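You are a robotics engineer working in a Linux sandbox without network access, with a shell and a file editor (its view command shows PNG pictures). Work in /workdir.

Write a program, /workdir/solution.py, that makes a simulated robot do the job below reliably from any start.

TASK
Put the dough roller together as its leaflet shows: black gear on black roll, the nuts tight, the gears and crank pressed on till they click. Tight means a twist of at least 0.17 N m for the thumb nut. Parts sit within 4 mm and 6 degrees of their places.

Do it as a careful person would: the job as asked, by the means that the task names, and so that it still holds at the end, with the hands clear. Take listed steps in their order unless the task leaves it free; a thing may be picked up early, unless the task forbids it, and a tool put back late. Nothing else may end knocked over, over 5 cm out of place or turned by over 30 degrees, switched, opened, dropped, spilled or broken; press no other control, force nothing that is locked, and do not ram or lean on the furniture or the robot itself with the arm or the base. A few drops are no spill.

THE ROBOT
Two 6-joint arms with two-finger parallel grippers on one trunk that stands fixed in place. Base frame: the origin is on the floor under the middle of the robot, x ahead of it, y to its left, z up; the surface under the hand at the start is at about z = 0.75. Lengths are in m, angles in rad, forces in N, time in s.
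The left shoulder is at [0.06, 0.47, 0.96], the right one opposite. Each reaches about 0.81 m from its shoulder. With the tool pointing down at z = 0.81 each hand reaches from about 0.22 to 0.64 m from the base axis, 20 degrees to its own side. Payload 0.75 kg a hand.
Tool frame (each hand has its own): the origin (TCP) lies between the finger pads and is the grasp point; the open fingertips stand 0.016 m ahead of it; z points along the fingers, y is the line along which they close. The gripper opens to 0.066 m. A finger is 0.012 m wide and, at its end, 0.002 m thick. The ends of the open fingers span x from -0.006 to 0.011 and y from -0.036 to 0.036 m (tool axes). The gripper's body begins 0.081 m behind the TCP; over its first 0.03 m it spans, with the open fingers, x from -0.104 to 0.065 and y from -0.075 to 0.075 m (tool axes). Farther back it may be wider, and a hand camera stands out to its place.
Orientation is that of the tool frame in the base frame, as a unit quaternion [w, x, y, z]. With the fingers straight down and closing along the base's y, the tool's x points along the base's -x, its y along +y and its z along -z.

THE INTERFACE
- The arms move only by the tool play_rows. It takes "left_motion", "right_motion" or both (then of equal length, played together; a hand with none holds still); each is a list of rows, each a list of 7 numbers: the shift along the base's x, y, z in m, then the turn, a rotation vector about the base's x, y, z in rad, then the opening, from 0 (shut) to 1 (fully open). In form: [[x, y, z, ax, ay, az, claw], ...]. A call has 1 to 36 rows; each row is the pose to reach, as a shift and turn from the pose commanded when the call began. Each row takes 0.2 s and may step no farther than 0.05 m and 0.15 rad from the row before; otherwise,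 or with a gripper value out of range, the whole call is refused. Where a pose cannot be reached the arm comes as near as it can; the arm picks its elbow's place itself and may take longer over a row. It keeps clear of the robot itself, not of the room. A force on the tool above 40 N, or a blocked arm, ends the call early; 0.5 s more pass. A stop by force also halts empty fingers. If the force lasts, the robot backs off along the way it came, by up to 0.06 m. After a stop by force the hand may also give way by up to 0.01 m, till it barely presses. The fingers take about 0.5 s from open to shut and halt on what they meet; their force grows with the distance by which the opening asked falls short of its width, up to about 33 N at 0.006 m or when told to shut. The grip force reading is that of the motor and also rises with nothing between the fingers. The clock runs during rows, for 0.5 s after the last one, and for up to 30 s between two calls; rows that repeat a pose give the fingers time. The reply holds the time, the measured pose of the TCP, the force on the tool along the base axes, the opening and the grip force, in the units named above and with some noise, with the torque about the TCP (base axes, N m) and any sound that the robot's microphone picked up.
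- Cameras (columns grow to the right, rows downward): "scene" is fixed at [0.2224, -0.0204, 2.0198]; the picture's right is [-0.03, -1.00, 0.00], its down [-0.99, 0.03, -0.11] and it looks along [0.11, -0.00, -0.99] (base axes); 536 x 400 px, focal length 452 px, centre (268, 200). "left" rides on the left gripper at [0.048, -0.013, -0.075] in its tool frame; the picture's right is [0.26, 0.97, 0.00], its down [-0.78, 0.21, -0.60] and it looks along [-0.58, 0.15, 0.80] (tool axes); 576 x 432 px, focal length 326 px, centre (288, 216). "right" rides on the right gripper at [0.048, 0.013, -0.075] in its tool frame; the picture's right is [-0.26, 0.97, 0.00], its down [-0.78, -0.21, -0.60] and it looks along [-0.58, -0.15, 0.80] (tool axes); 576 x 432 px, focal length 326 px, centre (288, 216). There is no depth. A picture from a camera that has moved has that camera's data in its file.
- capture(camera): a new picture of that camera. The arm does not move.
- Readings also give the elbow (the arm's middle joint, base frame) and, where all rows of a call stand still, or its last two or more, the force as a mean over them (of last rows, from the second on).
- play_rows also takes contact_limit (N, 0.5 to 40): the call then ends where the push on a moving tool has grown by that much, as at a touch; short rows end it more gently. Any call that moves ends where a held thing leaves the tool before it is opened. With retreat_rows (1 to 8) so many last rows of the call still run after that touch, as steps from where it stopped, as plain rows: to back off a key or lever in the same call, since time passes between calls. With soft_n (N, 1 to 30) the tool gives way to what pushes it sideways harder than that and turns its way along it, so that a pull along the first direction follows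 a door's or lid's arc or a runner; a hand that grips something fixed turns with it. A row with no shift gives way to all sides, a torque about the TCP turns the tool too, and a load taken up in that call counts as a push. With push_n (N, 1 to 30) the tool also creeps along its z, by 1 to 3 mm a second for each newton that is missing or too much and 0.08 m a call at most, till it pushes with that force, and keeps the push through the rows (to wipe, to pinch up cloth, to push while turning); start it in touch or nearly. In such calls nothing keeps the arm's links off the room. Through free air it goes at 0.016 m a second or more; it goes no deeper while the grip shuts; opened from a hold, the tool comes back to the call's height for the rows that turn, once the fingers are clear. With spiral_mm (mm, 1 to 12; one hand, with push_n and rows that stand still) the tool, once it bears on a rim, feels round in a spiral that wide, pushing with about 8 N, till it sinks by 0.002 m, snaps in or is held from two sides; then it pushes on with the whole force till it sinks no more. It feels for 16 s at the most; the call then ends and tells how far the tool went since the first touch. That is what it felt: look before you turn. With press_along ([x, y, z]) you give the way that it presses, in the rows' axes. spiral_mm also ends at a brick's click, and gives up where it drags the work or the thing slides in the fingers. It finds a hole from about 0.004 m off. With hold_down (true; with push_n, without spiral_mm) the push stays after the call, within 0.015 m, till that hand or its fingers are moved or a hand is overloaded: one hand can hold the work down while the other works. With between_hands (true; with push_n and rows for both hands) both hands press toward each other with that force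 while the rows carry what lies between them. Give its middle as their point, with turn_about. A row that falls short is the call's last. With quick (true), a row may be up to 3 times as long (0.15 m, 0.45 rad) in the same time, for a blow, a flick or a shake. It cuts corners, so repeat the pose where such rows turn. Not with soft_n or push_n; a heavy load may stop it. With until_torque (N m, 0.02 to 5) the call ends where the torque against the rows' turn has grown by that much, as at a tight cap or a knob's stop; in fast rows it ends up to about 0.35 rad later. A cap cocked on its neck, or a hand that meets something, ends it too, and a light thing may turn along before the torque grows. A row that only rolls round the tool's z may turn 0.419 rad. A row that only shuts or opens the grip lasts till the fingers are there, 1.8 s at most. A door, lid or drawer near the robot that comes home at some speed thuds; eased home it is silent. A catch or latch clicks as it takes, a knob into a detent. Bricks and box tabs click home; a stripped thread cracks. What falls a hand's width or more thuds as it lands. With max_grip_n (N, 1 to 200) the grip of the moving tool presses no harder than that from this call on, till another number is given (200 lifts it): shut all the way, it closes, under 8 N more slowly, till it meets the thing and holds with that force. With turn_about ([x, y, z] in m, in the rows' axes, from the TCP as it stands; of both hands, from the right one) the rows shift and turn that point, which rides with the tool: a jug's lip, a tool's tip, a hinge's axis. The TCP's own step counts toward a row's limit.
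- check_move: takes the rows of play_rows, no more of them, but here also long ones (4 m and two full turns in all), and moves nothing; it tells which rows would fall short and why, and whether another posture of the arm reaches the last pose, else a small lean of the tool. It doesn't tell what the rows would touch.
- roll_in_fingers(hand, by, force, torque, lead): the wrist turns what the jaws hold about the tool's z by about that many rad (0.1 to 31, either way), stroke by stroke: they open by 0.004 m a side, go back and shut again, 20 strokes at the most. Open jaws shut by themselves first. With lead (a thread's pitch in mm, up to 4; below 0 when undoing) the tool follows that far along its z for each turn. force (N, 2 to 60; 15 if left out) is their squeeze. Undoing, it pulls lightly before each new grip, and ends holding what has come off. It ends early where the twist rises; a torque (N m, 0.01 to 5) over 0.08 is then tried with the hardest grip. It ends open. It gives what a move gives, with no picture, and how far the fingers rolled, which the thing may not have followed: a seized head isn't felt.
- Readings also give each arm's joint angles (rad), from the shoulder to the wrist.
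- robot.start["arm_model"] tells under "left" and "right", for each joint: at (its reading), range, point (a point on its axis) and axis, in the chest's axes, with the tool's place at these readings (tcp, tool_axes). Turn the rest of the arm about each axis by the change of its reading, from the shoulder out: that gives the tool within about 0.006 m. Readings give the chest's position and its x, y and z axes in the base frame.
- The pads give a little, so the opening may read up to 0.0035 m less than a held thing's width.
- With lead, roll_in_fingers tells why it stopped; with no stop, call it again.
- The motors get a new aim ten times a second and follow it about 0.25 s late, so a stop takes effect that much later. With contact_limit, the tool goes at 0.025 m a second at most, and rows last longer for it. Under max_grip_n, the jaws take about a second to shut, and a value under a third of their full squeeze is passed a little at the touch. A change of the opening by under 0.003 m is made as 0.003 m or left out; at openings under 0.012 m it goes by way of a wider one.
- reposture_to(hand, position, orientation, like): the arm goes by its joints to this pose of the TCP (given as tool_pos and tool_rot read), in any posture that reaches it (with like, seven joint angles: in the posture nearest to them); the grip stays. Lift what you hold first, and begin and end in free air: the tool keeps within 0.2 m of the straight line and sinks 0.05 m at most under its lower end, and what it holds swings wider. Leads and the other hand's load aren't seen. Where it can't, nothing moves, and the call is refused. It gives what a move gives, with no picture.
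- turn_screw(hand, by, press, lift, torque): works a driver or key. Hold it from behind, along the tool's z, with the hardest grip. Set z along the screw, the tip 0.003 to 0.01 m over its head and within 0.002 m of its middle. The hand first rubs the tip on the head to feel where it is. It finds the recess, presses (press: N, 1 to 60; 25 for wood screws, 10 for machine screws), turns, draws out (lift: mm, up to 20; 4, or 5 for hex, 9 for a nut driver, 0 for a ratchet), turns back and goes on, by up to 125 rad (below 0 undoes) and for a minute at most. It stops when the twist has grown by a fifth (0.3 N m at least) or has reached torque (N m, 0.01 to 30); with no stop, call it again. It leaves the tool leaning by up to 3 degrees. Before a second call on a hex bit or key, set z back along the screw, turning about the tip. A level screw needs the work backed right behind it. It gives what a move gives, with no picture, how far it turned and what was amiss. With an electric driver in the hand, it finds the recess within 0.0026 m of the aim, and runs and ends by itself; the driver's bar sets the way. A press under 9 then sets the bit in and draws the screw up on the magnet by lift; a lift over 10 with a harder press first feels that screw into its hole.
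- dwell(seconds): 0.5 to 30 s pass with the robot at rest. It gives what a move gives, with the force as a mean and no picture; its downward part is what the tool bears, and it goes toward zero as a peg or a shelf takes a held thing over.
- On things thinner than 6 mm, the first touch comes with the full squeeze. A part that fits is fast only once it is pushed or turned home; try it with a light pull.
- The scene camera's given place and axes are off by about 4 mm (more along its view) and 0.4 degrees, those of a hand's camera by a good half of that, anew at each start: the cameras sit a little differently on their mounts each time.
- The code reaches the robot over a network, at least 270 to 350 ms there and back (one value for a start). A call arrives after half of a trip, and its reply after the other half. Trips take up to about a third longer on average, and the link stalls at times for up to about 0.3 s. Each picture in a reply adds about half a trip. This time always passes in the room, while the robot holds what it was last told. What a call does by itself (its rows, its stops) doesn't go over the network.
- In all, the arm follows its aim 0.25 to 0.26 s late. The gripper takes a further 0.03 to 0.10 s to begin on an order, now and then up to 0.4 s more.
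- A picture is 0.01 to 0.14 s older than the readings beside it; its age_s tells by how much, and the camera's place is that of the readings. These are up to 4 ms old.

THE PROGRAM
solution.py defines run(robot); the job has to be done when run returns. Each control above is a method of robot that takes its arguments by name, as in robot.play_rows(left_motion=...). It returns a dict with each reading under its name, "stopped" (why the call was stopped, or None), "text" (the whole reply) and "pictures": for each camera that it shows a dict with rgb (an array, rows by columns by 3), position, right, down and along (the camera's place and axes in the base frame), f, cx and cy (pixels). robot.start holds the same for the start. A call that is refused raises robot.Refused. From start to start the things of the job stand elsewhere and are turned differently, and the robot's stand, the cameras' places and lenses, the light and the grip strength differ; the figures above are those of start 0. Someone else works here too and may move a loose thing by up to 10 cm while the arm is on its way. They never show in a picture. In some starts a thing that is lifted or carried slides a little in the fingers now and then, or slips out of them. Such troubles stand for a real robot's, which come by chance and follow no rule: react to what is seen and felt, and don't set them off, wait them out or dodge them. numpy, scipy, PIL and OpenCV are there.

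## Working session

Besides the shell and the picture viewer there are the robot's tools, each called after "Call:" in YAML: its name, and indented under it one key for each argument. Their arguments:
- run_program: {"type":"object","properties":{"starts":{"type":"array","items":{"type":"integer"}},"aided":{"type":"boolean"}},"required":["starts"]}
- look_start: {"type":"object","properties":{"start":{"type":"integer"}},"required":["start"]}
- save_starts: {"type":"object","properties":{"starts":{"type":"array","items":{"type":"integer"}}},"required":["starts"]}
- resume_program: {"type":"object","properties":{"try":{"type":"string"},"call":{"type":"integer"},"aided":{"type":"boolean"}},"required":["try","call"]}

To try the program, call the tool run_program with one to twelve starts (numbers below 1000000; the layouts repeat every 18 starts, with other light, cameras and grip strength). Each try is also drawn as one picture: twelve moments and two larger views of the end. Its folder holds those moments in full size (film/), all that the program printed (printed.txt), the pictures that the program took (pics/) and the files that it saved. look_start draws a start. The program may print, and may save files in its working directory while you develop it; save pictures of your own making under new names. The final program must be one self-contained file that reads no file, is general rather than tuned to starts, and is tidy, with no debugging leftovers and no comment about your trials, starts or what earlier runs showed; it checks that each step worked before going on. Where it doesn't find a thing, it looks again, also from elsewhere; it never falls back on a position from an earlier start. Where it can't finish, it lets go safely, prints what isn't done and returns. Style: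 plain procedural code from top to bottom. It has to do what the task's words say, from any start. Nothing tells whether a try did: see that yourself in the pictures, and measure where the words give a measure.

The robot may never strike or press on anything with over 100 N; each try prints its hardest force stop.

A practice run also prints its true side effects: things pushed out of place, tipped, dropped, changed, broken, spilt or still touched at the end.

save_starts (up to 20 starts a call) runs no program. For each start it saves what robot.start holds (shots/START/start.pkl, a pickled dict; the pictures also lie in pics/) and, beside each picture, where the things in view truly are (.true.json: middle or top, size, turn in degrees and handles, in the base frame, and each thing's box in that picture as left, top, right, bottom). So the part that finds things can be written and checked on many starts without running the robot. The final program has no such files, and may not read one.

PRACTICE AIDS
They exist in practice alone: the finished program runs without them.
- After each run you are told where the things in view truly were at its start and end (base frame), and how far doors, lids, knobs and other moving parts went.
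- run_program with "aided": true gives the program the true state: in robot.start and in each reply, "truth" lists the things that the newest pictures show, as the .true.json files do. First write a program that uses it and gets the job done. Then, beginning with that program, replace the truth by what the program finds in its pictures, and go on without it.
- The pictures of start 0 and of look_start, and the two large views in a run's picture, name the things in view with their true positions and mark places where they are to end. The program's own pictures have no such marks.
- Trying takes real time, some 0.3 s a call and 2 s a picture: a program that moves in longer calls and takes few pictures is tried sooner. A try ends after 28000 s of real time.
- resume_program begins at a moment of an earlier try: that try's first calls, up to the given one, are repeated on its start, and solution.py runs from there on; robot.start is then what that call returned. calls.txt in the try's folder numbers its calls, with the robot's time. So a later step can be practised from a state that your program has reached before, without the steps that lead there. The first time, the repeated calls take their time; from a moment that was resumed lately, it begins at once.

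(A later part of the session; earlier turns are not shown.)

```bash
cd /workdir && cat src/75_handling.py src/90_job.py
```

```text
# ---------------------------------------------------------------- picking up and putting down

def sight(thing):
    """Looks once more at a part that the hand is about to take. Returns its pose as this hand sees it from here."""
    shape, views, others = thing['shape'], thing['views'], all_but(thing)
    lean = 0.004 if lies_flat(shape, thing['T']) else 0.05
    found = fit(views, shape, thing['T'], belief([0.004] * 3 + [lean, lean, 0.1]), (10, 7, 5, 3, 2), others, 1.8)
    last = judge(views[-1:], shape, dict(counts=found['counts'][-1:], edges=found['edges'][-1:], seen=found['seen'][-1:]), others)
    note('  sight', round(last['quality'], 2), found['counts'][-1], difference(found['seen'][-1], thing['T'])[:3] * 1000)  #dev
    snap('sight', views[-1:], shape, found['seen'][-1:])  #dev
    if last['quality'] < 0.3 or mismatch(shape, found['seen'][-1], thing['T']) > 0.012:
        raise Setback(f"the {shape['name']} is not where it was")
    return aligned(shape, found['seen'][-1], thing['T'])


def grip(arm, grasp):
    """Shuts the fingers and checks that they have met something as wide as the grasp."""
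    set_fingers(arm, 0, 2)
    note('  grip', round(arm['width'] * 1000, 1), 'of', round(grasp['width'] * 1000, 1))  #dev
    return max(grasp['width'] - 0.005, 0.3 * grasp['width']) < arm['width'] < grasp['width'] + 0.004


def let_go(arm, opening):
    """Eases the arm, opens the fingers and draws the hand back."""
    thing, arm['held'] = arm['held'], None
    if thing:
        thing.update(T=tool_of(arm) @ thing['in hand'], state='loose', views=[])
    follow(arm, arm['q'], hold=0)
    set_fingers(arm, opening, 2)
    tools = np.array([backed(tool_of(arm), share * STAND_OFF) for share in (1, 0.7, 0.4, 0.2)])
    rooms = np.where(np.isfinite(postures(arm, tools)).any((1, 2)), hand_room(tools, opening, obstacles()), -1)
    glide(arm, tools[np.minimum(rooms, 0.003).argmax()], 0.008)


def approach(thing, hold):
    """Brings the open hand round a part, steered by its camera. Returns the part's pose as the hand last saw it."""
    arm, grasp, shape = hold['arm'], hold['grasp'], thing['shape']
    on_part, T = inv(thing['T']) @ hold['tool'], thing['T']
    park(other_arm(arm))
    arm['claw'] = grasp['opening'] / OPEN
    travel(arm, straight(arm, backed(hold['tool'], STAND_OFF), 0.02, hold['q'])[-1])
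    near = 0.004 + min(0.02, np.max(TIP - apply(inv(on_part), shape['corners'])[:, 2]))
    for distance in (near + 0.004, near):
        thing['views'] = thing['views'][-3:] + [look(arm['hand'])]
        T = sight(thing)
        tool = T @ on_part
        if distance > near:
            glide(arm, backed(tool, distance))
        else:
            line_up(arm, backed(tool, distance), tool[:3, 3], tool[:3, 2], 0.02, max(0.0005, (grasp['opening'] - grasp['width']) / 12))
    low = room_gap(apply(hold['tool'], hand_points(grasp['opening'])[:8])).min() < 0.0012
    glide(arm, shifted(tool, -0.004 * EZ * low), 0.005, None if low else 0.0012)
    note('  at grasp', difference(tool_of(arm), tool)[:3] * 1000, 'low' * int(low))  #dev
    return T


def centred(tool, T, grasp):
    """The part's pose in tool axes once the shutting fingers have squared it between them."""
    in_hand = inv(tool) @ T
    planned = inv(grasp['tools'][0])
    point, axis = apply(in_hand, grasp['point']), in_hand[:3, :3] @ planned[1, :3]
    return nudged(in_hand, np.r_[-point[1] * EY, np.cross(axis, EY)], point)


def check_grip(arm):
    """Notices if the fingers have lost what they held."""
    thing = arm['held']
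    if thing and arm['width'] < max(thing['gripped'] - 0.0045, 0.4 * thing['gripped']):
        T = tool_of(arm) @ thing['in hand']
        corners = apply(T, thing['shape']['corners'])
        thing.update(state='loose', views=[], T=shifted(T, -EZ * (corners[:, 2] - floor_under(corners)).min()))
        thing['grasp']['cost'] += 1
        arm['held'] = None
        raise Setback(f"the {thing['shape']['name']} has slipped out of the fingers")


def see_held(arm, view):
    """Finds the held part's pose in the fingers. It is taken to lie as it was gripped unless the picture clearly says otherwise."""
    check_grip(arm)
    thing, tool = arm['held'], tool_pose(arm, view['joints'][arm['hand']])
    shape, expected, pad = thing['shape'], tool @ thing['as gripped'], apply(tool, (0, 0, 0.01))
    L = lever(expected[:3, 3], pad)

    def fitted(guess, spreads, reaches):
        prior = L.T @ belief(spreads, tool[:3, :3]) @ L
        return judge([view], shape, fit([view], shape, guess, prior, reaches, (), 0.05), ())
    found = fitted(expected, [0.001, 0.0003, 0.001, 0.005, 0.006, 0.005], (9, 6, 4, 3, 2))
    spins = (0,) if found['quality'] > 0.9 * thing.get('held quality', 0.62) else (0, 0.1, -0.1, 0.25, -0.25)
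    slid = max([fitted(nudged(expected, np.r_[0, 0, 0, spin * tool[:3, 1]], pad), [0.002, 0.0004, 0.002, 0.04, 0.06, 0.03], (16, 11, 7, 4, 3, 2))
                for spin in spins], key=lambda f: f['quality'])
    note('  held', round(found['quality'], 2), round(slid['quality'], 2), found['counts'], len(spins), *[difference(inv(tool) @ aligned(shape, f['T'], expected), thing['as gripped']) * [1000, 1000, 1000, 57, 57, 57] for f in (found, slid)], round(arm['width'] * 1000, 1))  #dev
    if slid['quality'] > max(found['quality'] + 0.04, 0.3):
        if mismatch(shape, slid['T'], found['T']) > 0.002:
            thing['correction'] = np.eye(4)
        found = slid
        thing['as gripped'] = inv(tool) @ aligned(shape, slid['T'], expected)
    snap('held', [view], shape, found['seen'])  #dev
    if found['quality'] > 0.25:
        thing.update({'in hand': inv(tool) @ aligned(shape, found['T'], expected) @ thing['correction'], 'held quality': found['quality']})
    thing['T'] = tool @ thing['in hand']


def pick(thing, hold):
    arm, grasp = hold['arm'], hold['grasp']
    twin = inv(thing['T']) @ hold['T']
    T = approach(thing, hold) @ twin
    tool = tool_of(arm)
    if not grip(arm, grasp):
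        grasp['cost'] += 0.5
        let_go(arm, grasp['opening'])
        raise Setback(f"the fingers missed the {thing['shape']['name']}")
    thing.pop('held quality', None)
    thing.update({'state': 'held', 'gripped': arm['width'], 'grasp': grasp, 'taken from': hold, 'correction': np.eye(4)})
    thing['in hand'] = thing['as gripped'] = centred(tool, T, grasp)
    arm['held'] = thing
    glide(arm, shifted(tool_of(arm), -way_out(thing)), 0.006)
    thing.pop('way', None)
    see_held(arm, look(arm['hand']))


def tool_for(arm, T):
    return T @ inv(arm['held']['in hand'])


def carry_to(arm, T, like):
    """Carries the held part through free air to a pose and looks at it there."""
    travel(arm, nearest_posture(arm, tool_for(arm, T), like))
    view = look(arm['hand'])
    see_held(arm, view)
    return view


def set_down(arm, hold):
    """Stands the held part on the table."""
    thing = arm['held']
    carry_to(arm, shifted(hold['T'], 0.035 * EZ), hold['q'])
    glide(arm, tool_for(arm, shifted(hold['T'], 0.004 * EZ)), 0.008)
    for depth in (0.003, 0.006):
        goal = tool_for(arm, shifted(hold['T'], -depth * EZ))
        follow(arm, straight(arm, goal, 0.002))
        note('  down', depth, difference(tool_of(arm), goal)[:3] * 1000)  #dev
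        if tool_of(arm)[2, 3] - goal[2, 3] > 0.002:
            break
    let_go(arm, thing['grasp']['opening'])
    thing['T'] = settled(thing['shape'], thing['T'])


def put_down(arm):
    """Frees the hand: stands the part on a free spot as it is held now, or else puts it back."""
    thing = arm['held']
    grasps, cloud = [dict(thing['grasp'], tools=twins_of(thing['shape']) @ inv(thing['in hand']))], obstacles()
    where, h, hold = staging(thing['shape'], grasps, cloud), HANDS.index(arm['hand']), None
    while not hold and where['least'][:, h].min(initial=np.inf) < np.inf:
        hold = settle(where, where['least'][:, h, 0].argmin(), h, 0, grasps, cloud)
    set_down(arm, hold or thing['taken from'])


def touch_height(tool, points):
    """How far the shut hand has to be raised from this pose so that it only just touches some points, and the point that it touches."""
    for height in np.arange(-0.004, 0.016, 0.0007):
        gaps = hand_gap(apply(inv(shifted(tool, height * EZ)), points), 0)
        if gaps.min() > 0.0005:
            return height, points[gaps.argmin()]
    return np.inf, points[0]


def drag_merit(points, way, cloud):
    """How much a part gains by sliding this way: it comes nearer to an arm, or into the open. Minus infinity if the way is blocked."""
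    track = points + way * np.linspace(0, 1, 6)[:, None, None]
    gaps = np.minimum(cloud.query(track)[0], track[..., 1] - TABLE['right']).min(1)
    steps_up = floor_under(track + unit(way) * 0.004) > np.maximum(track[..., 2] - 0.001, floor_under(points) + 0.001)
    if gaps[1:].min() < min(gaps[0], 0.012) or steps_up.any() or not on_table(track[-1], 0.01).all():
        return -np.inf
    before, after = (max(min(norm((p.mean(0) - arm['shoulder'])[:2]) for arm in ARMS.values()), 0.52) for p in track[[0, -1]])
    return before - after + min(gaps[-1], 0.04) - min(gaps[0], 0.04)


def draw_nearer(thing):
    """Slides a part that can't be gripped where it lies, with the shut fingers pressed on it where that won't tip it over."""
    arm, shape, cloud = nearer_arm(middle_of(thing)), thing['shape'], obstacles(thing)
    points, options = apply(thing['T'], np.vstack([shape['edge'], shape['skin']])), []
    heights, tree = points[:, 2] - floor_under(points), cKDTree(cloud)
    feet = cv2.convexHull((points[heights < heights.min() + 0.003, :2] / MM).astype(np.float32))
    ways = [np.r_[way, 0] for length in (0.04, 0.07, 0.1, 0.14) for way in circle(length)]
    merits = np.array([drag_merit(points[::4], way, tree) for way in ways])
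    for k in RNG.choice(np.argsort(-merits)[:8], 600):
        tip, way = points[RNG.integers(len(points))], ways[k]
        out = tip - arm['shoulder']
        R = turns(2, np.arctan2(out[1], out[0]) + RNG.normal(0, 0.3)) @ turns(1, np.pi - RNG.uniform(0, 1)) @ turns(2, np.pi * RNG.integers(2))
        tool = pose(tip - R @ (0.003, 0, TIP), R)
        if merits[k] > -np.inf and np.isfinite(postures(arm, shifted(tool, 0.01 * unit(out)))).any():
            near = nearby(points, tip[None], 0.04)
            (height, touch), ahead = touch_height(tool, near), touch_height(shifted(tool, 0.004 * unit(way)), near)[0]
            foot = touch + unit(way) * 0.6 * (touch[2] - floor_under(touch[None])[0])
            margin = cv2.pointPolygonTest(feet, tuple(foot[:2] / MM), True) * MM
            if max(height, ahead) < np.inf:
                lever_arm = abs(np.cross(unit(way), touch - points.mean(0))[2])
                tool, righting = shifted(tool, height * EZ), np.cross(R[:, 2], -EZ) * 4 * max(-way @ unit(out), 0)
                options.append((0.3 * merits[k] + min(margin, 0.012) + 3 * min(margin, 0) + 3 * min(ahead - height, 0.002) - 0.3 * lever_arm,
                                tool, nudged(tool, np.r_[way, righting], touch), way))
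    shut = dict(opening=0, width=0)
    for merit, first, last, way in sorted(options, key=lambda option: -option[0])[:80]:
        q, end = (stance(arm, tool, shut, -0.03 * EZ, cloud, 0.003)[1] for tool in (first, last))
        if q is not None and end is not None and np.abs(q - end).max() < 1.2:
            break
    else:
        raise Setback(f"no way to take hold of the {shape['name']}")
    note('DRAG', shape['name'], round(merit * 1000), way * 1000, first[:3, 2], apply(inv(thing['T']), apply(first, (0.003, 0, TIP))) * 1000)  #dev
    park(other_arm(arm))
    arm['claw'] = 0.0
    travel(arm, straight(arm, shifted(first, 0.03 * EZ), 0.02, q)[-1])
    thing['views'] = thing['views'][-3:] + [look(arm['hand'])]
    error = sight(thing)[:3, 3] - thing['T'][:3, 3]
    glide(arm, shifted(first, error + 0.008 * EZ), 0.008, 0.002)
    for tool, height, step in ((first, -0.006, 0.003), (last, -0.006, 0.005), (last, 0.03, 0.008)):
        follow(arm, straight(arm, shifted(tool, error + height * EZ), step))
        note('  dragging', difference(tool_of(arm), shifted(tool, error + height * EZ))[:3] * 1000, felt(arm))  #dev
    thing.update(T=shifted(thing['T'], way), views=[])


# ---------------------------------------------------------------- the job

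def easiest_part(steps):
    """The part to fetch next for one of these seats; one that was left half in comes first."""
    name = steps[0]['name']
    for step in steps:
        if step['thing']:
            return step['thing']
    if not any(thing['state'] == 'loose' for thing in things_named(name)):
        take_stock(look_round(), 0.3)
    things = [thing for thing in things_named(name) if thing['state'] == 'loose']
    if not things:
        raise Setback(f'no {name} is to be seen')
    return things[0] if len(things) == 1 else min(things, key=lambda thing: min(plan(thing, steps)['cost'], 30) + thing.get('setbacks', 0))


def make_room(thing, steps):
    """Moves aside a loose part that keeps the hand from this one or from its seat; failing that, slides this one to a better place."""
    spots = np.array([middle_of(thing)] + [(frame_pose() @ step['T'])[:3, 3] for step in steps])
    others = sorted([other for other in loose_things() if other is not thing], key=lambda other: norm(spots - middle_of(other)).min())[:4]
    if plan(thing, steps, others)['cost'] == np.inf:
        return draw_nearer(thing)
    for ignored in [[other] for other in others] + [others[:count] for count in range(2, len(others) + 1)]:
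        if plan(thing, steps, ignored)['cost'] < np.inf:
            return put_aside(ignored[-1], (spots[:, None] + np.c_[circle(0.06), np.zeros(24)]).reshape(-1, 3))


def is_seated(step, offset):
    """Whether a part is in its place. The rolls have some end play, which the gears and the crank share."""
    play = 0.003 * (step['name'] in PRESSED or 'roll' in step['name'])
    shift = offset[:3] - np.clip(offset[0], -play, play) * EX
    return norm(shift) < 0.0028 and norm(offset[3:] * (step['name'] != 'crank', 1, 1)) < 0.07


def work_on(steps):
    """One carry toward filling one of some seats for the same kind of part."""
    thing = easiest_part(steps)
    started = thing.pop('started', False)
    if started:
        steps = [step for step in steps if step['thing'] is thing]
    else:
        inspect(thing)
    thing['setbacks'] = thing.get('setbacks', 0) + 1
    way = plan(thing, steps)
    note('PLAN', steps[0]['name'], round(float(way['cost']), 1), *(way['cost'] < np.inf and (way['start']['arm']['hand'], way['start']['grasp']['point'] * 1000, way['start']['tool'][:3, 2], way['end']['tool'][:3, 2], way['step'] and way['step']['T'][:2, 3] * 1000) or ()))  #dev
    if way['cost'] == np.inf:
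        return make_room(thing, steps)
    if thing['setbacks'] % 4 == 0 and not started and norm((middle_of(thing) - nearer_arm(middle_of(thing))['shoulder'])[:2]) > 0.57:
        return draw_nearer(thing)
    arm, step = way['start']['arm'], way['step']
    pick(thing, way['start'])
    for other in steps:
        other['thing'] = None
    if not step:
        thing['setbacks'] -= 2
        return set_down(arm, way['end'])
    place = inv(frame_pose()) @ way['end']['T']
    keep(cam='state', state=state(), call=NOW['calls'], tag='picked')  #dev
    if not started:
        come_before(arm, way['end'], place, step)
    thing['way'] = frame_pose()[:3, :3] @ step['way'] * (step['entry'] + 0.015)
    home = (press_on if step['name'] in PRESSED else screw_on if step['name'] == 'nut' else lower_in)(arm, place, step, started)
    let_go(arm, thing['grasp']['opening'])
    step['thing'] = thing
    offset = check_seat(arm, thing, step)
    if home and is_seated(step, offset):
        step['done'], thing['state'] = True, 'fixed'
    elif step['name'] == 'tray' and norm(offset[:3]) < 0.015:
        thing.update(started=True, way=-0.008 * EZ)
    elif step['name'] in PRESSED + ('nut',) and norm(np.cross(offset[:3], step['way'])) < 0.004 and -offset[:3] @ step['way'] < step['entry'] - 0.003:
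        thing.update(started=True, way=thing['way'] * 0.001)
    note('STEP', step['name'], 'done' if step['done'] else 'NOT DONE')  #dev
    keep(cam='state', state=state(), call=NOW['calls'], tag=step['name'])  #dev


def withdraw(arm):
    """Takes a hand out of a tight spot: a held part back along its way in, an empty hand back along its fingers."""
    thing = arm['held']
    if thing and 'way' in thing:
        way, cloud = thing.pop('way'), obstacles()
        for _ in range(int(norm(way) / 0.015) + 3):
            if clearance(arm, arm['q'], arm['width'], cloud)[0] > 0.006:
                break
            glide(arm, shifted(tool_of(arm), -unit(way) * 0.015), 0.005)
    elif not thing and (arm['claw'] == 0 or clearance(arm, arm['q'], arm['width'], obstacles())[0] < 0.004):
        let_go(arm, max(arm['width'] + 0.008, 0.02))


def recover():
    """After a setback: frees both hands and, if need be, finds the frame again."""
    for arm in ARMS.values():
        for remedy in (check_grip, withdraw, lambda arm: arm['held'] and put_down(arm)):
            try:
                remedy(arm)
            except Setback as setback:
                note('RECOVERY SETBACK', setback)  #dev
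    if things_named('frame')[0].pop('lost', False):
        find_frame_again()


def keep_trying(task, finished, attempts):
    for _ in range(attempts):
        if finished():
            break
        try:
            if any(arm['held'] for arm in ARMS.values()) or things_named('frame')[0].get('lost'):
                recover()
            else:
                task()
        except Setback as setback:
            note('SETBACK', setback)  #dev
            recover()
    return finished()


def assemble():
    for name in dict.fromkeys(step['name'] for step in STEPS):
        steps = [step for step in STEPS if step['name'] == name]
        if not keep_trying(lambda: work_on([step for step in steps if not step['done']]), lambda: all(step['done'] for step in steps), 6 + 6 * len(steps)):
            return


def get_ready():
    views = survey()
    if take_stock(views, 0.45):
        take_stock(views + look_round(), 0.3)
    keep(cam='state', state=state(), call=NOW['calls'], tag='surveyed')  #dev
    keep_trying(bring_frame_near, lambda: norm(working_place()[:3, 3] - frame_pose()[:3, 3]) < 0.009, 5)
    keep(cam='state', state=state(), call=NOW['calls'], tag='ready')  #dev


def run(robot):
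    LINK['robot'] = robot
    set_up_arms(robot.start)
    get_ready()
    assemble()
    for arm in ARMS.values():
        park(arm)
    missing = [step['name'] for step in STEPS if not step['done']]
    print('Not done: ' + ', '.join(missing) if missing else 'The dough roller is put together.')
```

```bash
cd /workdir && cat src/80_fitting.py src/85_frame.py
```

```text
# ---------------------------------------------------------------- putting parts into their seats

GIVE = np.array([6.4, 3.5, 2.2, 14, 7.4, 75]) * 1e-3
NUT_TWIST = 0.3
WRIST_END = 2.7
PRESSED = ('black gear', 'white gear', 'crank')


def move_frame(T):
    """The frame has been shifted, and with it all that is mounted on it."""
    frame = things_named('frame')[0]
    shift = lying_at(T[:3, 3], np.arctan2(T[1, 0], T[0, 0])) @ inv(lying_at(frame['T'][:3, 3], np.arctan2(frame['T'][1, 0], frame['T'][0, 0])))
    for thing in [frame] + [step['thing'] for step in STEPS if step['thing']]:
        thing['T'] = shift @ thing['T']


def fit_frame(views, others=()):
    """The frame in some views: where it is believed to be or, if that fits clearly better, shifted."""
    frame = things_named('frame')[0]
    fits = [fit(views, frame['shape'], frame['T'], belief([spread, spread, 0.0003, 0.001, 0.001, 5 * spread]), reaches, all_but(frame) + list(others), 2)
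            for spread, reaches in ((0.001, (10, 7, 5, 3, 2)), (0.008, (26, 18, 12, 8, 5, 3, 2)))]
    steady, moved = (found['edges'] @ found['counts'] / (found['counts'].sum() + 20) for found in fits)
    found = fits[int(moved > steady + 0.03)]
    note('  frame', round(steady, 2), round(moved, 2), found['counts'], difference(found['seen'][-1], frame['T']) * [1000, 1000, 1000, 57, 57, 57])  #dev
    snap('frame', views, frame['shape'], found['seen'], all_but(frame))  #dev
    if max(steady, moved) < 0.27 and found['counts'].sum() > 120:
        frame['lost'] = True
        raise Setback('the frame is not where it was')
    if max(steady, moved) > 0.45 and found['counts'].sum() > 120 and mismatch(frame['shape'], fits[1]['T'], frame['T']) > 0.005:
        move_frame(fits[1]['T'])
    return found


def frame_seen(view):
    """The frame's pose as this view shows it, which takes the arm's remaining error out."""
    found = fit_frame([view])
    return found['seen'][0] if found['edges'][0] > 0.25 and found['counts'][0] > 30 else frame_pose()


def anchor(views, others=()):
    """Sets the cameras' poses right by the frame in their pictures."""
    found = fit_frame(views, others)
    for view, seen, edges, count in zip(views, found['seen'], found['edges'], found['counts']):
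        if edges > 0.25 and count > 30:
            view['T'] = frame_pose() @ inv(seen) @ view['T']


def second_look(arm):
    """One camera tells badly how far off the held part is. The other hand's looks from the side, and the part's pose is corrected."""
    thing, helper = arm['held'], other_arm(arm)
    fingers = [solid + EY * arm['width'] / 2 for solid in KINDS['finger']['solids']]
    gripper = dict(shape=make_shape(mirrored(fingers, 1) + [box(*(corners.T.ravel() / MM)) for corners in BODY], 20), T=tool_of(arm))
    others = all_but(thing) + [gripper]
    views = close_views(helper, marks_of(thing), 2, others, [dict(T=tool_of(arm) @ arm['mount'])])
    views.append(look(arm['hand']))
    see_held(arm, views[-1])
    in_camera = inv(views[-1]['T']) @ thing['T']
    anchor(views, [gripper])
    own = views[-1]['T'] @ in_camera
    fits = [judge(views, thing['shape'], fit(views, thing['shape'], own, belief([0.004] * 3 + [0.03] * 3), reaches, others, 0.5), others)
            for reaches in ((6, 4, 3, 2), (14, 10, 7, 5, 3, 2))]
    found = max(fits, key=lambda f: f['quality'])
    note('  second look', round(found['quality'], 2), found['counts'], found['edges'], difference(inv(frame_pose()) @ aligned(thing['shape'], found['T'], own), inv(frame_pose()) @ own) * [1000, 1000, 1000, 57, 57, 57], truth_error(thing['shape'], found['T']))  #dev
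    snap('second', views, thing['shape'], found['seen'], others)  #dev
    if found['quality'] > 0.3 and found['counts'][:-1].sum() > 25:
        change = inv(own) @ aligned(thing['shape'], found['T'], own)
        thing.update({'correction': thing['correction'] @ change, 'in hand': thing['in hand'] @ change})
    park(helper)


def leading_point(shape, T, way):
    """The middle of the side of a part that goes in first."""
    corners = apply(T, shape['corners'])
    return T[:3, 3] + way * np.max((corners - T[:3, 3]) @ way)


def push(arm, tool, way, step=0.002):
    """Moves the tool toward a pose that may lie beyond a contact. Returns how far it stays short of it along the way."""
    follow(arm, straight(arm, tool, step))
    return (tool[:3, 3] - tool_of(arm)[:3, 3]) @ way


def left_to_go(arm, T, way):
    return (T[:3, 3] - (tool_of(arm) @ arm['held']['in hand'])[:3, 3]) @ way


def seat_seen(arm, place, step):
    """Looks at the held part and the frame. Returns the pose of the seat (place, in the frame's axes) and the way in."""
    view = look(arm['hand'])
    see_held(arm, view)
    frame = frame_seen(view)
    return frame @ place, frame[:3, :3] @ step['way']


def hover(arm, place, step, height, within=0.4 * MM):
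    """Lines the held part up with its seat, at a height before it."""
    shape = arm['held']['shape']
    for _ in range(3):
        T, way = seat_seen(arm, place, step)
        tool = tool_for(arm, shifted(T, -way * height))
        far = miss(arm, tool)
        if far > 0.003:
            glide(arm, tool, 0.006)
        line_up(arm, tool, leading_point(shape, shifted(T, -way * height), way), way, min(shape['radius'], 0.05), within)
        if far < 15 * within:
            break
    return T, way


def come_before(arm, hold, place, step):
    """Carries the held part to where it is still clear of the frame, and lines it up there."""
    T, way, cloud = frame_pose() @ place, frame_pose()[:3, :3] @ step['way'], obstacles()
    if hand_room(tool_for(arm, T)[None], arm['held']['grasp']['opening'], cloud)[0] < -0.0015:
        raise Setback(f"the {step['name']} has turned too far in the fingers")
    height = step['entry'] + 0.013
    q = nearest_posture(arm, tool_for(arm, shifted(T, -way * height)), hold['q'])
    while clearance(arm, q, arm['width'], cloud)[0] < 0.009 and height < step['entry'] + 0.05:
        if not np.any(np.abs(postures(arm, tool_for(arm, shifted(T, -way * (height + 0.005))))[0] - q).max(1) < 0.5):
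            break
        height += 0.005
        q = nearest_posture(arm, tool_for(arm, shifted(T, -way * height)), q)
    travel(arm, q)
    if height > step['entry'] + 0.014:
        hover(arm, place, step, height, 0.8 * MM)


def enter(arm, place, step, entry):
    """Starts the held part into its seat, feeling round the place if it meets something. Returns the seat's pose and the way in."""
    across = np.eye(3)[np.abs(step['way']) < 0.5]
    rounds = [(0, 0)] * 3 + list(circle(1.5, sides=4)) + list(circle(3, sides=8))
    for attempt, offset in enumerate(np.array(rounds) @ across * MM):
        if attempt == 0 and step['name'] in FORCE_SECOND: hover(arm, place, step, entry + 0.003); second_look(arm)  #dev
        if attempt == 1:
            second_look(arm)
        T, way = hover(arm, shifted(place, offset), step, entry + 0.003)
        tool = tool_for(arm, shifted(T, -way * (entry - 0.006)))
        short = push(arm, tool, way)
        note('  entry', offset * 1000, round(short * 1000, 1), difference(tool_of(arm), tool)[:3] * 1000)  #dev
        if short < 0.003:
            return T, way
        glide(arm, shifted(tool_of(arm), -way * 0.006), 0.004)
    raise Setback(f"the {step['name']} does not go in")


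def slide_in(arm, T, way, end):
    """Slides the held part on till it is so far from its seat (below 0: bears on it). Returns how far it is from its seat then."""
    for depth in list(np.arange(left_to_go(arm, T, way) - 0.018, max(end, 0) + 0.004, -0.018)) + [0.002] * (end < 0) + [end]:
        short = push(arm, tool_for(arm, shifted(T, -way * depth)), way, 0.003)
        note('  slide', round(depth * 1000), round(short * 1000, 1))  #dev
        if short + depth > 0.003 and short > 0.003:
            short = push(arm, tool_for(arm, shifted(T, -way * (depth + short - 0.012))), way, 0.003)
            note('  harder', round(short * 1000, 1))  #dev
            if short > 0.009:
                break
    return left_to_go(arm, T, way)


def lower_in(arm, place, step, started):
    """Puts a loosely fitting part into its seat. The cover passes the nuts and gears a little aside and is then started anew."""
    stages = {'cover': [(step['entry'], 2.2 * MM, 0.021), (0.0145, 0, -0.004)]}.get(step['name'], [(step['entry'], 0, -0.004)])
    for entry, aside, end in [(0.005, 0, -0.004)] if started else stages:
        for attempt in range(3):
            T, way = enter(arm, shifted(place, aside * EX), step, entry)
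            left = slide_in(arm, T, way, end)
            if left < max(end, 0) + 0.0035 or (attempt == 2 and left < 0.008):
                break
            note('  jammed', round(left * 1000, 1))  #dev
            glide(arm, tool_for(arm, shifted(T, -way * (entry + 0.004))), 0.005)
        else:
            raise Setback(f"the {step['name']} jams")
    return True


def press_on(arm, place, step, started):
    """Presses a gear or the crank along its shaft till it snaps home. The joints are aimed so that the push is straight."""
    T, way = seat_seen(arm, place, step) if started else enter(arm, place, step, step['entry'])
    SOUNDS.clear()
    force, left = 0, left_to_go(arm, T, way)
    for _ in range(40):
        stride = 0.008 if left > 0.012 else 0.003
        aims = aims_along(arm, straight(arm, tool_for(arm, shifted(T, -way * (left - stride))), 0.002))[0]
        play({arm['hand']: aims + GIVE * (way @ jacobian(arm, arm['q'], T[:3, 3] - way * left)[:3]) * force})
        check_grip(arm)
        gone, left = left - left_to_go(arm, T, way), left_to_go(arm, T, way)
        note('  press', force, 'left', round(left * 1000, 1), felt(arm), difference(tool_of(arm), tool_for(arm, shifted(T, -way * left))) * [1000, 1000, 1000, 57, 57, 57])  #dev
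        if any('snap' in sound or 'click' in sound for sound in SOUNDS):
            return True
        if force > 42 or left < -0.012:
            break
        force = force + 4 if gone < 0.4 * stride else max(force - 2 * (gone > stride), 0)
    return False


def tighten(arm):
    """Turns on in small steps with the full grip. Returns whether the twist rose to what a tight nut takes."""
    set_fingers(arm, 0, max_grip_n=200)
    twist = 0
    for turned in range(16):
        reply = spin(arm, 0.06 if twist < 0.18 else 0.03)
        twist = -np.array(reply[arm['hand'] + '_torque']) @ tool_of(arm)[:3, 2]
        note('   twist', round(twist, 2), round(arm['q'][5], 3))  #dev
        if twist > NUT_TWIST:
            return True
        if turned > 3 and twist < 0.11:
            break
    return False


def screw_on(arm, place, step, started):
    """Runs a nut down its stud with strokes of the wrist and tightens it."""
    T, way = seat_seen(arm, place, step) if started else enter(arm, place, step, step['entry'])
    left = left_to_go(arm, T, way) if started else slide_in(arm, T, way, 0.003)
    tip_height, turned = (T[:3, 3] - tool_for(arm, T)[:3, 3]) @ way, 0
    for _ in range(14):
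        set_fingers(arm, 0, max_grip_n=15)
        check_grip(arm)
        before = arm['q'][5] * arm['side']
        stopped = spin(arm, max(WRIST_END - 0.6 - before, 0.01), until_torque=0.12)['stopped']
        turned += arm['q'][5] * arm['side'] - before
        note('  stroke', round(turned, 1), bool(stopped), in_frame(arm), felt(arm))  #dev
        if (stopped or turned > 36 or started) and tighten(arm):
            return True
        set_fingers(arm, arm['held']['grasp']['opening'], max_grip_n=200)
        spin(arm, -WRIST_END - arm['q'][5] * arm['side'])
        left = max(min(left, 0.006 - turned / (2 * np.pi) * MM), 0)
        R = tool_of(arm)[:3, :3]
        tool = pose(T[:3, 3] - way * (tip_height + left / 2), turn(np.cross(R[:, 2], way)) @ R)
        if miss(arm, tool) > 0.0015:
            glide(arm, tool, 0.004, 0.0012)
    return False


def check_seat(arm, thing, step):
    """Measures how a part sits in the frame. Returns its offset from its place: a shift and a turn in the frame's axes."""
    shape, others = thing['shape'], all_but(thing)
    views = [look(arm['hand'])]
    views += close_views(arm, marks_of(thing), 1, others, views)
    anchor(views)
    home = aligned(shape, frame_pose() @ step['T'], thing['T'])

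    def fitted(T, spreads, reaches):
        return judge(views, shape, fit(views, shape, T, belief(spreads), reaches, others, 0.5), others)
    seated = fitted(home, [0.002, 0.002, 0.0005, 0.005, 0.005, 0.02], (5, 4, 3, 2))
    free = max([fitted(T, [0.004] * 3 + [0.08] * 3, (12, 8, 6, 4, 3, 2)) for T in (home, thing['T'])], key=lambda f: f['quality'])
    found = free if free['quality'] > seated['quality'] + 0.04 else seated
    thing.update(T=aligned(shape, found['T'], home), views=views)
    offset = difference(inv(frame_pose()) @ thing['T'], inv(frame_pose()) @ home)
    note('  seat', round(seated['quality'], 2), round(free['quality'], 2), found['counts'], offset * [1000, 1000, 1000, 57, 57, 57], 'truth', truth_seat(step))  #dev
    snap('seat', views, shape, found['seen'], others)  #dev
    return offset if found['quality'] > 0.25 else np.ones(6)


# ---------------------------------------------------------------- bringing the frame within reach

STUDS = np.array([(x, y, 0.114) for x in (-0.0701, 0.0701) for y in (-0.0441, 0.0441)])
FOOTPRINT = np.array([(x, y, 0) for x in np.linspace(-0.125, 0.125, 26) for y in np.linspace(-0.075, 0.075, 16)])


def working_place():
    """The place nearest to the frame's own from which each stud can be reached with a hand pointing straight down."""
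    T = frame_pose()
    xs, ys, yaws = np.meshgrid(np.arange(TABLE['near'] + 0.06, T[0, 3] + 0.005, 0.005), T[1, 3] + np.arange(-0.09, 0.091, 0.005),
                               np.arctan2(T[1, 0], T[0, 0]) + np.radians(np.arange(-12, 12.1, 2)))
    places = poses(np.c_[xs.ravel(), ys.ravel(), np.full(xs.size, T[2, 3])], turns(2, yaws.ravel()))

    def placed(points):
        return points @ np.swapaxes(places[:, :3, :3], 1, 2) + places[:, None, :3, 3]
    reach = np.min([norm(placed(STUDS)[..., :2] - arm['shoulder'][:2]) for arm in ARMS.values()], 0).max(1)
    outline = placed(FOOTPRINT[[0, 7, 15, -16, -8, -1]])
    cost = norm(places[:, :3, 3] - T[:3, 3]) + 0.1 * np.abs(yaws.ravel() + np.pi / 2) + 300 * np.maximum(reach - 0.555, 0) ** 2
    cost += 3 * np.maximum(TABLE['near'] + 0.004 - outline[..., 0].min(1), 0)
    for board in things_named('rack board', 'gear board'):
        gaps = (np.abs(apply(inv(board['T']), outline)[..., :2]) - board['shape']['solids'][0].max((0, 1))[:2]).max(-1).min(1)
        cost += 30 * np.maximum(0.012 - gaps, 0)
    return places[cost.argmin()]


def between_poses(A, B, count):
    return np.array([nudged(A, difference(B, A) * share) for share in np.linspace(0, 1, count)])


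def corridor_to(place):
    return np.vstack([apply(T, FOOTPRINT) for T in between_poses(frame_pose(), place, 4)])


def frame_holds(place):
    """A grasp on the frame for each hand that suits the whole way to the place, with the hands clear of each other."""
    frame = things_named('frame')[0]
    cloud, stops, options = obstacles(frame), between_poses(frame['T'], place, 3), []
    for arm in ARMS.values():
        options.append([])
        for grasp in grasps_of(frame['shape']):
            stances = [stance(arm, T @ grasp['tools'][0], grasp, -0.002 * EZ, cloud) for T in stops]
            if all(q is not None for _, q in stances) and np.abs(stances[0][1] - stances[-1][1]).max() < 1.5:
                qs = np.array([q for _, q in stances])
                options[-1].append(dict(arm=arm, grasp=grasp, q=qs[0], cost=grasp['cost'] + np.mean([cost for cost, _ in stances]),
                                        balls=arm_balls(arm, qs + joint_error(arm, qs))))
    pairs = [(a, b) for a in options[0] for b in options[1] if a['grasp']['point'][0] < 0 < b['grasp']['point'][0]
             and (norm(a['balls'][0][:, :, None] - b['balls'][0][:, None]) - a['balls'][1] - a['balls'][1][:, None]).min() > 0.015]
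    if not pairs:
        raise Setback('no way to hold the frame')
    return min(pairs, key=lambda pair: pair[0]['cost'] + pair[1]['cost'])


def put_aside(thing, keep_out):
    """Moves a loose part to a free spot away from some points."""
    inspect(thing)
    grasps, cloud = grasps_of(thing['shape']), obstacles(thing)
    holds = cheapest_way(site(thing['T'], way_out(thing), grasps), None, staging(thing['shape'], grasps, cloud, keep_out), grasps, cloud)[1]
    if not holds:
        return draw_nearer(thing)
    pick(thing, holds[0])
    set_down(holds[0]['arm'], holds[1])


def drag(holds, place):
    """Slides the frame to a place with both hands."""
    frame, arms = things_named('frame')[0], [hold['arm'] for hold in holds]
    for arm, hold in zip(arms, holds):
        arm['claw'] = hold['grasp']['opening'] / OPEN
        on_frame = hold['grasp']['tools'][0]
        travel(arm, straight(arm, backed(frame['T'] @ on_frame, STAND_OFF), 0.02, hold['q'])[-1])
        tool = frame_seen(look(arm['hand'])) @ on_frame
        glide(arm, backed(tool, 0.02), within=0.0015)
        glide(arm, tool, 0.005, 0.002)
    if all([grip(arm, hold['grasp']) for arm, hold in zip(arms, holds)]):
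        start, lead = frame['T'], np.zeros(6)
        seats = [inv(start) @ tool_of(arm) for arm in arms]
        before = np.array([apply(tool_of(arm), (0, 0, 0.01)) for arm in arms])
        for _ in range(12):
            change = difference(place, frame['T'])
            note('  drag', change * [1000, 1000, 1000, 57, 57, 57], lead[:3] * 1000, [NOW['read'][h + '_contact_force'] for h in ARMS])  #dev
            if norm(change[:2]) < 0.003 and abs(change[5]) < 0.025:
                break
            goal = nudged(frame['T'], change * min(1, 0.05 / norm(change[:2])))
            stops = between_poses(frame['T'], nudged(goal, lead), 12)[1:]
            paths = {arm['hand']: aims_along(arm, [nearest_posture(arm, T @ on_frame, arm['q']) for T in stops])[0] for arm, on_frame in zip(arms, seats)}
            stopped = play(paths)['stopped']
            after = np.array([apply(tool_of(arm), (0, 0, 0.01)) for arm in arms])
            spin = np.cross(unit(before[1] - before[0]), unit(after[1] - after[0]))[2]
            frame['T'] = nudged(start, np.r_[(after - before).mean(0) * (1, 1, 0), 0, 0, np.arcsin(spin)], before.mean(0))
            lead = np.clip(lead + 0.8 * difference(goal, frame['T']), -np.array([0.025, 0.015, 0, 0, 0, 0.1]), [0.025, 0.015, 0, 0, 0, 0.1])
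            if stopped:
                break
        play({arm['hand']: [resting_aim(arm, arm['q'])] * 2 for arm in arms})
    for arm, hold in zip(arms, holds):
        let_go(arm, hold['grasp']['opening'])


def refit_frame():
    """Measures the frame anew with both hands' cameras and adds the pictures to their calibration."""
    frame, views = things_named('frame')[0], []
    for arm in ARMS.values():
        views += close_views(arm, apply(frame['T'], STUDS * (1, 1, 0.6)), 3, ())
    for reaches in ((16, 12, 8, 6, 4, 3), (4, 3, 2)):
        found = fit(views, frame['shape'], frame['T'], belief(LYING_FLAT), reaches, all_but(frame), 3)
        move_frame(found['T'])
        new = sightings_of(frame, views, found)
        calibrate(SIGHTINGS + new, views)
    note('frame refit', found['edges'], np.array([s['misfit'] for s in new]), truth_error(frame['shape'], frame['T']))  #dev
    SIGHTINGS.extend(new)


def forget_frame():
    """What was seen of the frame so far still calibrates the arms, but no longer tells where the frame is."""
    frame = things_named('frame')[0]
    before = dict(frame)
    SIGHTINGS[:] = [dict(s, thing=before) if s['thing'] is frame else s for s in SIGHTINGS]


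def find_frame_again():
    for arm in ARMS.values():
        park(arm)
    forget_frame()
    scene = look('scene')
    move_frame(find_landmark(scene, 'frame', clues([scene], KINDS['frame'], 1, (), 0.07)[0], 0.06, 44)['T'])
    THINGS.pop()
    refit_frame()


def bring_frame_near():
    place = working_place()
    corridor = corridor_to(place)
    for thing in loose_things():
        if cKDTree(corridor[:, :2]).query(apply(thing['T'], cloud_of(thing['shape']))[:, :2])[0].min() < 0.012:
            put_aside(thing, np.vstack([corridor + shift for shift in (0.03 * EY, -0.03 * EY, -0.08 * EX)]))
    holds = frame_holds(place)
    forget_frame()
    drag(holds, place)
    refit_frame()
```

```bash
cd /workdir && cat dev/hooks.py dev/full.py build.sh dev/tr.sh; cat src/65_survey.py
```

```text
# ======== dev hooks
import pickle, time, traceback, sys
np.set_printoptions(precision=2, suppress=True, linewidth=170)
LOGF = open('log.pkl', 'wb'); TR = open('trace.txt', 'w', buffering=1); NOW = dict(clock=0, calls=0, pics=0, read=None, truth=None)
def note(*a): print(f"[{NOW['calls']} {NOW['clock']:.0f}s cpu{time.process_time():.0f} p{NOW['pics']}]", *a, file=TR)
def keep(**d): pickle.dump(d, LOGF); LOGF.flush()
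def state():
    return dict(arms={h: {k: v for k, v in a.items() if k not in ('held', 'sample view')} for h, a in ARMS.items()}, scene=SCENE_CALIBRATION.copy(), table=dict(TABLE), casts=dict(CASTS),
                things=[dict({k: v for k, v in t.items() if k not in ('shape', 'views', 'taken from')}, name=t['shape']['name']) for t in THINGS], held={h: [t is a['held'] for t in THINGS] for h, a in ARMS.items()},
                steps=[next((k for k, t in enumerate(THINGS) if t is step['thing']), None) for step in STEPS], done=[step['done'] for step in STEPS])
class Spy:
    def __init__(s, r): s.r = r; s.Refused = r.Refused; s.start = r.start; NOW['read'] = r.start
    def __getattr__(s, name):
        def f(**kw):
            NOW['calls'] += 1
            try: r = getattr(s.r, name)(**kw)
            except s.Refused as e: NOW['calls'] -= 1; note('REFUSED', name, e, kw.get('like'), ARMS[kw['hand']]['q'] if 'hand' in kw else ''); raise
            if r.get('truth'): NOW['truth'] = r['truth']
            if name == 'capture':
                p = dict(r['pictures'][kw['camera']]); p['rgb'] = cv2.imencode('.png', p['rgb'])[1]
                keep(cam=kw['camera'], pic=p, read={k: v for k, v in NOW['read'].items() if k not in ('pictures', 'arm_model', 'truth')}, truth=r.get('truth'), state=state(), call=NOW['calls'], where=[f.name for f in traceback.extract_stack()[-7:-1]])
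                NOW['pics'] += 1
            else:
                NOW['read'] = r; NOW['clock'] = r['clock']
                extra = [l for l in r['text'].split('\n') if not l.startswith(('left_', 'right_', 'clock', 'chest', 'left joints allow', 'right joints allow')) and l.strip()]
                if r['stopped'] or extra or name not in ('play_rows', 'reposture_to'): note(name, r['stopped'], ' | '.join(extra)[:400])
                NOW['extra'] = extra
            return r
        return f
def begin(robot):
    LINK['robot'] = r = Spy(robot)
    if 'BLOB' in globals():
        import base64, zlib
        s = pickle.loads(zlib.decompress(base64.b64decode(BLOB))); NOW['calls'] = s['call']; s = s['state']
        start = r.dwell(seconds=0.5); set_up_arms(dict(start, pictures={h: r.capture(camera=h)['pictures'][h] for h in ('left', 'right')}))
        SCENE_CALIBRATION[:] = s['scene']; TABLE.update(s['table']); CASTS.update(s['casts'])
        for t in s['things']: THINGS.append(dict(t, shape=KINDS[t['name']], views=[]))
        for h, a in ARMS.items():
            a.update(s['arms'][h]); a['aim'] = None
            a['held'] = next((t for t, k in zip(THINGS, s['held'][h]) if k), None)
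        take_readings(start)
        for h, a in ARMS.items():
            w = a['width']; a['width'] = OPEN; a['sample view'] = dict(look(h), image=None); a['width'] = w
        for step, k in zip(STEPS, s.get('steps', [])): step['thing'] = None if k is None else THINGS[k]
        for step, k in zip(STEPS, s.get('done', [])): step['done'] = k
    else: set_up_arms(robot.start)
def run(robot):
    begin(robot)
    try: experiment(robot)
    except BaseException: note(traceback.format_exc()); print('EXC', traceback.format_exc().split('\n')[-2][:150])
    keep(cam='state', state=state())
NAMES={'frame':'roller frame','tray':'flour catcher','guard':'finger guard','chute':'feed chute','block':'bearing block','bar':'clamp bar','cover':'gear cover','nut':'thumb nut','white gear':'white roll gear','black gear':'black roll gear','drive roll':'drive roll','idler roll':'idler roll','crank':'crank'}
TRUTH = {}; SNAPS = []
def truth_of(name, c):
    tt = [t for t in (NOW['truth'] or []) if NAMES[name] in t['name']]
    return min(tt, key=lambda t: norm(c - t['centre'])) if tt else None
def truth_error(shape, T):
    c = apply(T, shape['middle']); t = truth_of(shape['name'], c)
    return f"at {np.round(c * 1000)} up {T[2, :3]}" + (f" err {np.round((c - t['centre']) * 1000)} tilt {t.get('tilt')}" if t else '')
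def truth_seat(step):
    f = truth_of('frame', np.zeros(3)); c = apply(frame_pose() @ step['T'], KINDS[step['name']]['middle']); t = truth_of(step['name'], c)
    if not (f and t): return None
    F = pose(np.array(f['centre']) * (1, 1, 0) + 0.75 * EZ, frame_pose()[:3, :3])
    return np.round((apply(inv(F), t['centre']) - apply(step['T'], KINDS[step['name']]['middle'])) * 1000, 1), t.get('tilt'), t.get('turn')
def snap(tag, views, shape, seen, others=()):
    for view, T in zip(views, seen):
        im = (255 * (np.clip((view['image'] / 15.) ** 2 - 8, 0, 255) / 255) ** 0.8).astype(np.uint8)
        idx = edges_in_view(view, shape, T, others)[0]
        keep(cam='snap', tag=tag + ' ' + shape['name'], call=NOW['calls'], jpg=cv2.imencode('.jpg', im, [cv2.IMWRITE_JPEG_QUALITY, 88])[1], uv=project(view, apply(T, shape['edge'][idx]))[0].astype(np.float32))
def pic(tag, hand):
    v = look(hand); im = (255 * (np.clip((v['image'] / 15.) ** 2 - 8, 0, 255) / 255) ** 0.8).astype(np.uint8)
    keep(cam='snap', tag=tag, call=NOW['calls'], jpg=cv2.imencode('.jpg', im, [cv2.IMWRITE_JPEG_QUALITY, 88])[1], uv=np.zeros((0, 2))); return v
def in_frame(arm): return apply(inv(frame_pose()), tool_of(arm)[:3, 3]) * 1000
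def felt(arm): r = NOW['read']; h = arm['hand']; return f"F {r[h + '_contact_force']} T {r[h + '_torque']} w {r[h + '_gripper_width']} g {r[h + '_grasp_force']}"
def truths(name): return [(np.round(np.array(t['centre']) * 1000, 1), {k: v for k, v in t.items() if k not in ('centre', 'name', 'size', 'box', 'boxes', 'top')}) for t in NOW['truth'] or [] if NAMES[name] in t['name']]
FORCE_SECOND = []
def experiment(robot):
    if 'BLOB' not in globals(): get_ready()
    assemble()
    for arm in ARMS.values(): park(arm)
    print('not done', [step['name'] for step in STEPS if not step['done']], round(NOW['clock']))
#!/bin/bash
# ./build.sh [dev script]  -> solution.py
cd /workdir; if [ -n "$1" ]; then cat src/*.py dev/hooks.py "$@" > solution.py; else cat src/*.py | grep -v '#dev$' > solution.py; fi; python3 -m py_compile solution.py && wc -l solution.py
#!/bin/bash
# tr.sh RUN START [pattern] [width]: compact trace
f=$(printf "/workdir/runs/%03d_start%s/trace.txt" $1 $2)
grep -E "${3:-PLAN|SETBACK|STEP|  seat|Traceback|Error|jammed}" $f | sed -E 's/ cpu[0-9]+ p[0-9]+//; s/ +/ /g; s/\[ /[/g; s/array//g; s/-0\. /0 /g' | cut -c1-${4:-170}


# ---------------------------------------------------------------- looking round

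RNG = np.random.default_rng(1)
SIGHTINGS = []
SPOT_IN_PICTURE = unit([0, -0.25, 1])


def viewpoints(arm, targets, distances, steepness, margin, tries=600, lowest=0):
    """Random postures in which the hand's camera looks at one of the targets from free air."""
    azimuth, elevation = RNG.uniform(0, 2 * np.pi, tries), np.radians(RNG.uniform(*steepness, tries))
    R = turns(2, azimuth) @ turns(1, np.pi / 2 + elevation) @ turns(2, RNG.uniform(0, 2 * np.pi, tries))
    eyes = np.reshape(targets, (-1, 3))[RNG.integers(np.size(targets) // 3, size=tries)] - R[:, :, 2] * RNG.uniform(*distances, (tries, 1))
    tools = poses(eyes, R @ upright_turn(SPOT_IN_PICTURE)) @ inv(arm['mount'])
    qs = postures(arm, tools[(tools[:, 2, :] @ np.c_[hand_points(OPEN), np.ones(120)].T).min(1) > lowest]).reshape(-1, 6)
    qs = qs[(np.abs(qs[:, 4]) > 0.3) & (np.abs(qs[:, 3]) < 1.9) & (qs[:, 2] > 0.45)][:tries // 4]
    return qs[clearance(arm, qs, OPEN, obstacles()[::4]) > margin] if len(qs) else qs


def joint_distance(qs, q):
    return norm((qs - q) * (2, 2, 1.5, 1, 1.5, 0.6))


def visit(arm, qs):
    """Takes a picture from each posture that can be reached, the nearest first."""
    views, qs = [], list(qs)
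    park(other_arm(arm))
    while qs:
        try:
            travel(arm, qs.pop(int(joint_distance(np.array(qs), arm['q']).argmin())))
            views.append(look(arm['hand']))
        except Setback:
            pass
    return views


def sharpness_over(view, cells):
    rays = view['T'][:3, 3] - cells
    return in_sight(view, cells) * np.minimum(0.36 / norm(rays), 1) ** 2 * unit(rays)[:, 2] ** 2


def sweep(arm, cells, wanted, count):
    """Pictures that between them show these cells of the table; wanted tells how much each cell still needs."""
    qs = viewpoints(arm, cells, (0.3, 0.42), (55, 90), 0.025, 1500, 0.93)
    if not len(qs):
        return []
    covers = np.array([sharpness_over(dict(arm['sample view'], T=T), cells) for T in tool_pose(arm, qs) @ arm['mount']])
    chosen = []
    for _ in range(count):
        best = np.argmax(covers @ wanted)
        chosen.append(qs[best])
        wanted *= 1 - 0.75 * covers[best]
        covers[joint_distance(qs, qs[best]) < 0.6] = 0
    return visit(arm, chosen)


def table_cells():
    cells = MAP[::8, ::8].reshape(-1, 3).astype(float)
    return cells[on_table(cells, 0) & (cells[:, 0] < TABLE['near'] + 0.53) & (cells[:, 1] < TABLE['right'] + 1.13)]


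def survey():
    """Finds the frame and what stands round it, calibrates both arms on them and returns pictures of the whole table."""
    for arm in ARMS.values():
        reposture(arm, resting_aim(arm, arm['q']) - (0, 0.15, 0, 0, 0, 0))
        reposture(arm, resting_aim(arm, parking_posture(arm)))
    scene = look('scene')
    TABLE.update(right=-0.75)
    frame = find_landmark(scene, 'frame', clues([scene], KINDS['frame'], 1, (), 0.07)[0], 0.06, 36)
    for name, offset, reach in (('rack board', (0, 0.29, 0), 0.11), ('gear board', (0, -0.35, 0), 0.11), ('leaflet', (0.29, -0.04, 0), 0.12)):
        find_landmark(scene, name, frame['T'][:3, 3] + offset, reach, 26)
    TABLE.update(right=-0.56)
    views = [scene]
    sightings = sightings_of(frame, views, fit(views, frame['shape'], frame['T'], belief(LYING_FLAT), (3, 2), doubt=3))
    for arm in ARMS.values():
        qs = viewpoints(arm, middle_of(frame), (0.27, 0.36), (42, 90), 0.028, 2000, 0.96)
        chosen = [qs[joint_distance(qs, arm['q']).argmin()]]
        while len(chosen) < 6:
            chosen.append(qs[np.min([joint_distance(qs, q) for q in chosen], 0).argmax()])
        seen = visit(arm, chosen)
        find_mount(arm, seen)
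        arm['sample view'] = dict(seen[0], image=None, joints=dict(seen[0]['joints']))
        sightings += [sighting for view in seen for sighting in sight_frame(frame, view)]
        views += seen
    calibrate(sightings, views)
    find_table(views)
    cells = table_cells()
    wanted = np.prod([1 - 0.5 * sharpness_over(view, cells) for view in views], 0)
    for arm, count in ((ARMS['right'], 7), (ARMS['left'], 4)):
        views += sweep(arm, cells, wanted, count)
    for reaches in ((8, 6, 4, 3, 2), (3, 2)):
        sightings = []
        for thing in things_named('frame', 'rack board', 'gear board'):
            sightings += sightings_of(thing, views, fit(views, thing['shape'], thing['T'], belief(LYING_FLAT), reaches, all_but(thing), 3))
        calibrate(sightings, views)
    find_table(views)
    SIGHTINGS.extend(sightings)
    return views


def look_round(centre=None, radius=0.0):
    """New pictures of the whole table, or of what lies within a radius of a spot."""
    cells = table_cells()
    cells = cells if centre is None else cells[norm(cells - centre) < radius]
    wanted, views = np.ones(len(cells)), []
    for arm in ARMS.values() if centre is None else [nearer_arm(centre)]:
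        arm['claw'] = 1.0
        views += sweep(arm, cells, wanted, 6 if centre is None else 4) if len(cells) else []
    return views


PARTS = {'cover': 1, 'guard': 1, 'block': 2, 'bar': 2, 'idler roll': 1, 'drive roll': 1, 'black gear': 1, 'white gear': 1, 'crank': 1,
         'nut': 4, 'tray': 1, 'chute': 1}


def take_stock(views, least):
    """Adds the parts that the views show to the known things. Returns the names of those still missing."""
    for name, count in PARTS.items():
        missing = count - len(things_named(name))
        for found in find(views, name, missing) if missing else ():
            note('stock', name, round(found['quality'], 2), truth_error(KINDS[name], found['T']))  #dev
            if found['quality'] > least:
                THINGS.append(dict(shape=KINDS[name], T=settled(KINDS[name], found['T']), state='loose', views=[]))
    return [name for name, count in PARTS.items() if len(things_named(name)) < count]


def nearer_arm(spot):
    return min(ARMS.values(), key=lambda arm: norm(spot - arm['shoulder']))


def close_views(arm, points, count, others, taken=()):
    """Pictures of some points from near by, each from another side than the pictures already taken."""
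    spot = points.mean(0)
    radius = norm(points - spot).max()
    arm['claw'] = 1.0
    qs = viewpoints(arm, spot, (0.11 + 0.8 * radius, 0.16 + 1.6 * radius), (32, 82), 0.016, 1600)
    qs = qs[np.argsort(joint_distance(qs, arm['q']))[:50]]
    cameras = tool_pose(arm, qs) @ arm['mount']
    rays = cameras[:, :3, 3] - spot
    merits = np.array([unblocked(dict(arm['sample view'], T=T), points, others).mean() ** 2 for T in cameras]) / norm(rays)
    merits *= (0.5 + unit(rays)[:, 2]) / (1 + 0.15 * joint_distance(qs, arm['q']))
    sides, chosen = [unit(view['T'][:3, 3] - spot) for view in taken], []
    while len(chosen) < min(count, len(qs)):
        k = np.argmax(merits * np.prod([np.minimum(norm(unit(rays) - side) / 0.7, 1) for side in sides], 0))
        chosen.append(qs[k])
        sides.append(unit(rays[k]))
    return visit(arm, chosen)


def marks_of(thing):
    return apply(thing['T'], thing['shape']['edge'][evenly(np.arange(len(thing['shape']['edge'])), 24)])


def inspect(thing):
    """Looks closely at a loose part to learn how it lies. If it is no longer there, it is searched for."""
    shape, others = thing['shape'], all_but(thing)
    for attempt in range(4):
        arm, views = nearer_arm(middle_of(thing)), []
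        for count in (2, 1):
            views += close_views(arm, marks_of(thing), count, others, views)
            found = examine(views, shape, middle_of(thing), 0.008 + 0.3 * shape['radius'], others, [thing['T']])
            note('inspect', shape['name'], round(found['quality'], 2), found['quality'] and truth_error(shape, found['T']))  #dev
            found['quality'] and snap('inspect', found['views'], shape, found['seen'])  #dev
            if not 0.25 < found['quality'] < 0.6:
                break
        if found['quality'] > 0.45 - 0.03 * attempt:
            thing.update(T=settled(shape, found['T']), views=found['views'])
            return
        search(thing, look_round(middle_of(thing), 0.14) if attempt == 0 else look_round())
    raise Setback(f"the {shape['name']} is not to be found")


def search(thing, views):
    """Looks for a part that is no longer where it was."""
    for found in find(views, thing['shape']['name'], 1, all_but(thing)):
        note('search', thing['shape']['name'], round(found['quality'], 2), truth_error(thing['shape'], found['T']))  #dev
        if found['quality'] > 0.3:
            thing['T'] = settled(thing['shape'], found['T'])
            thing.pop('way', None)
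```

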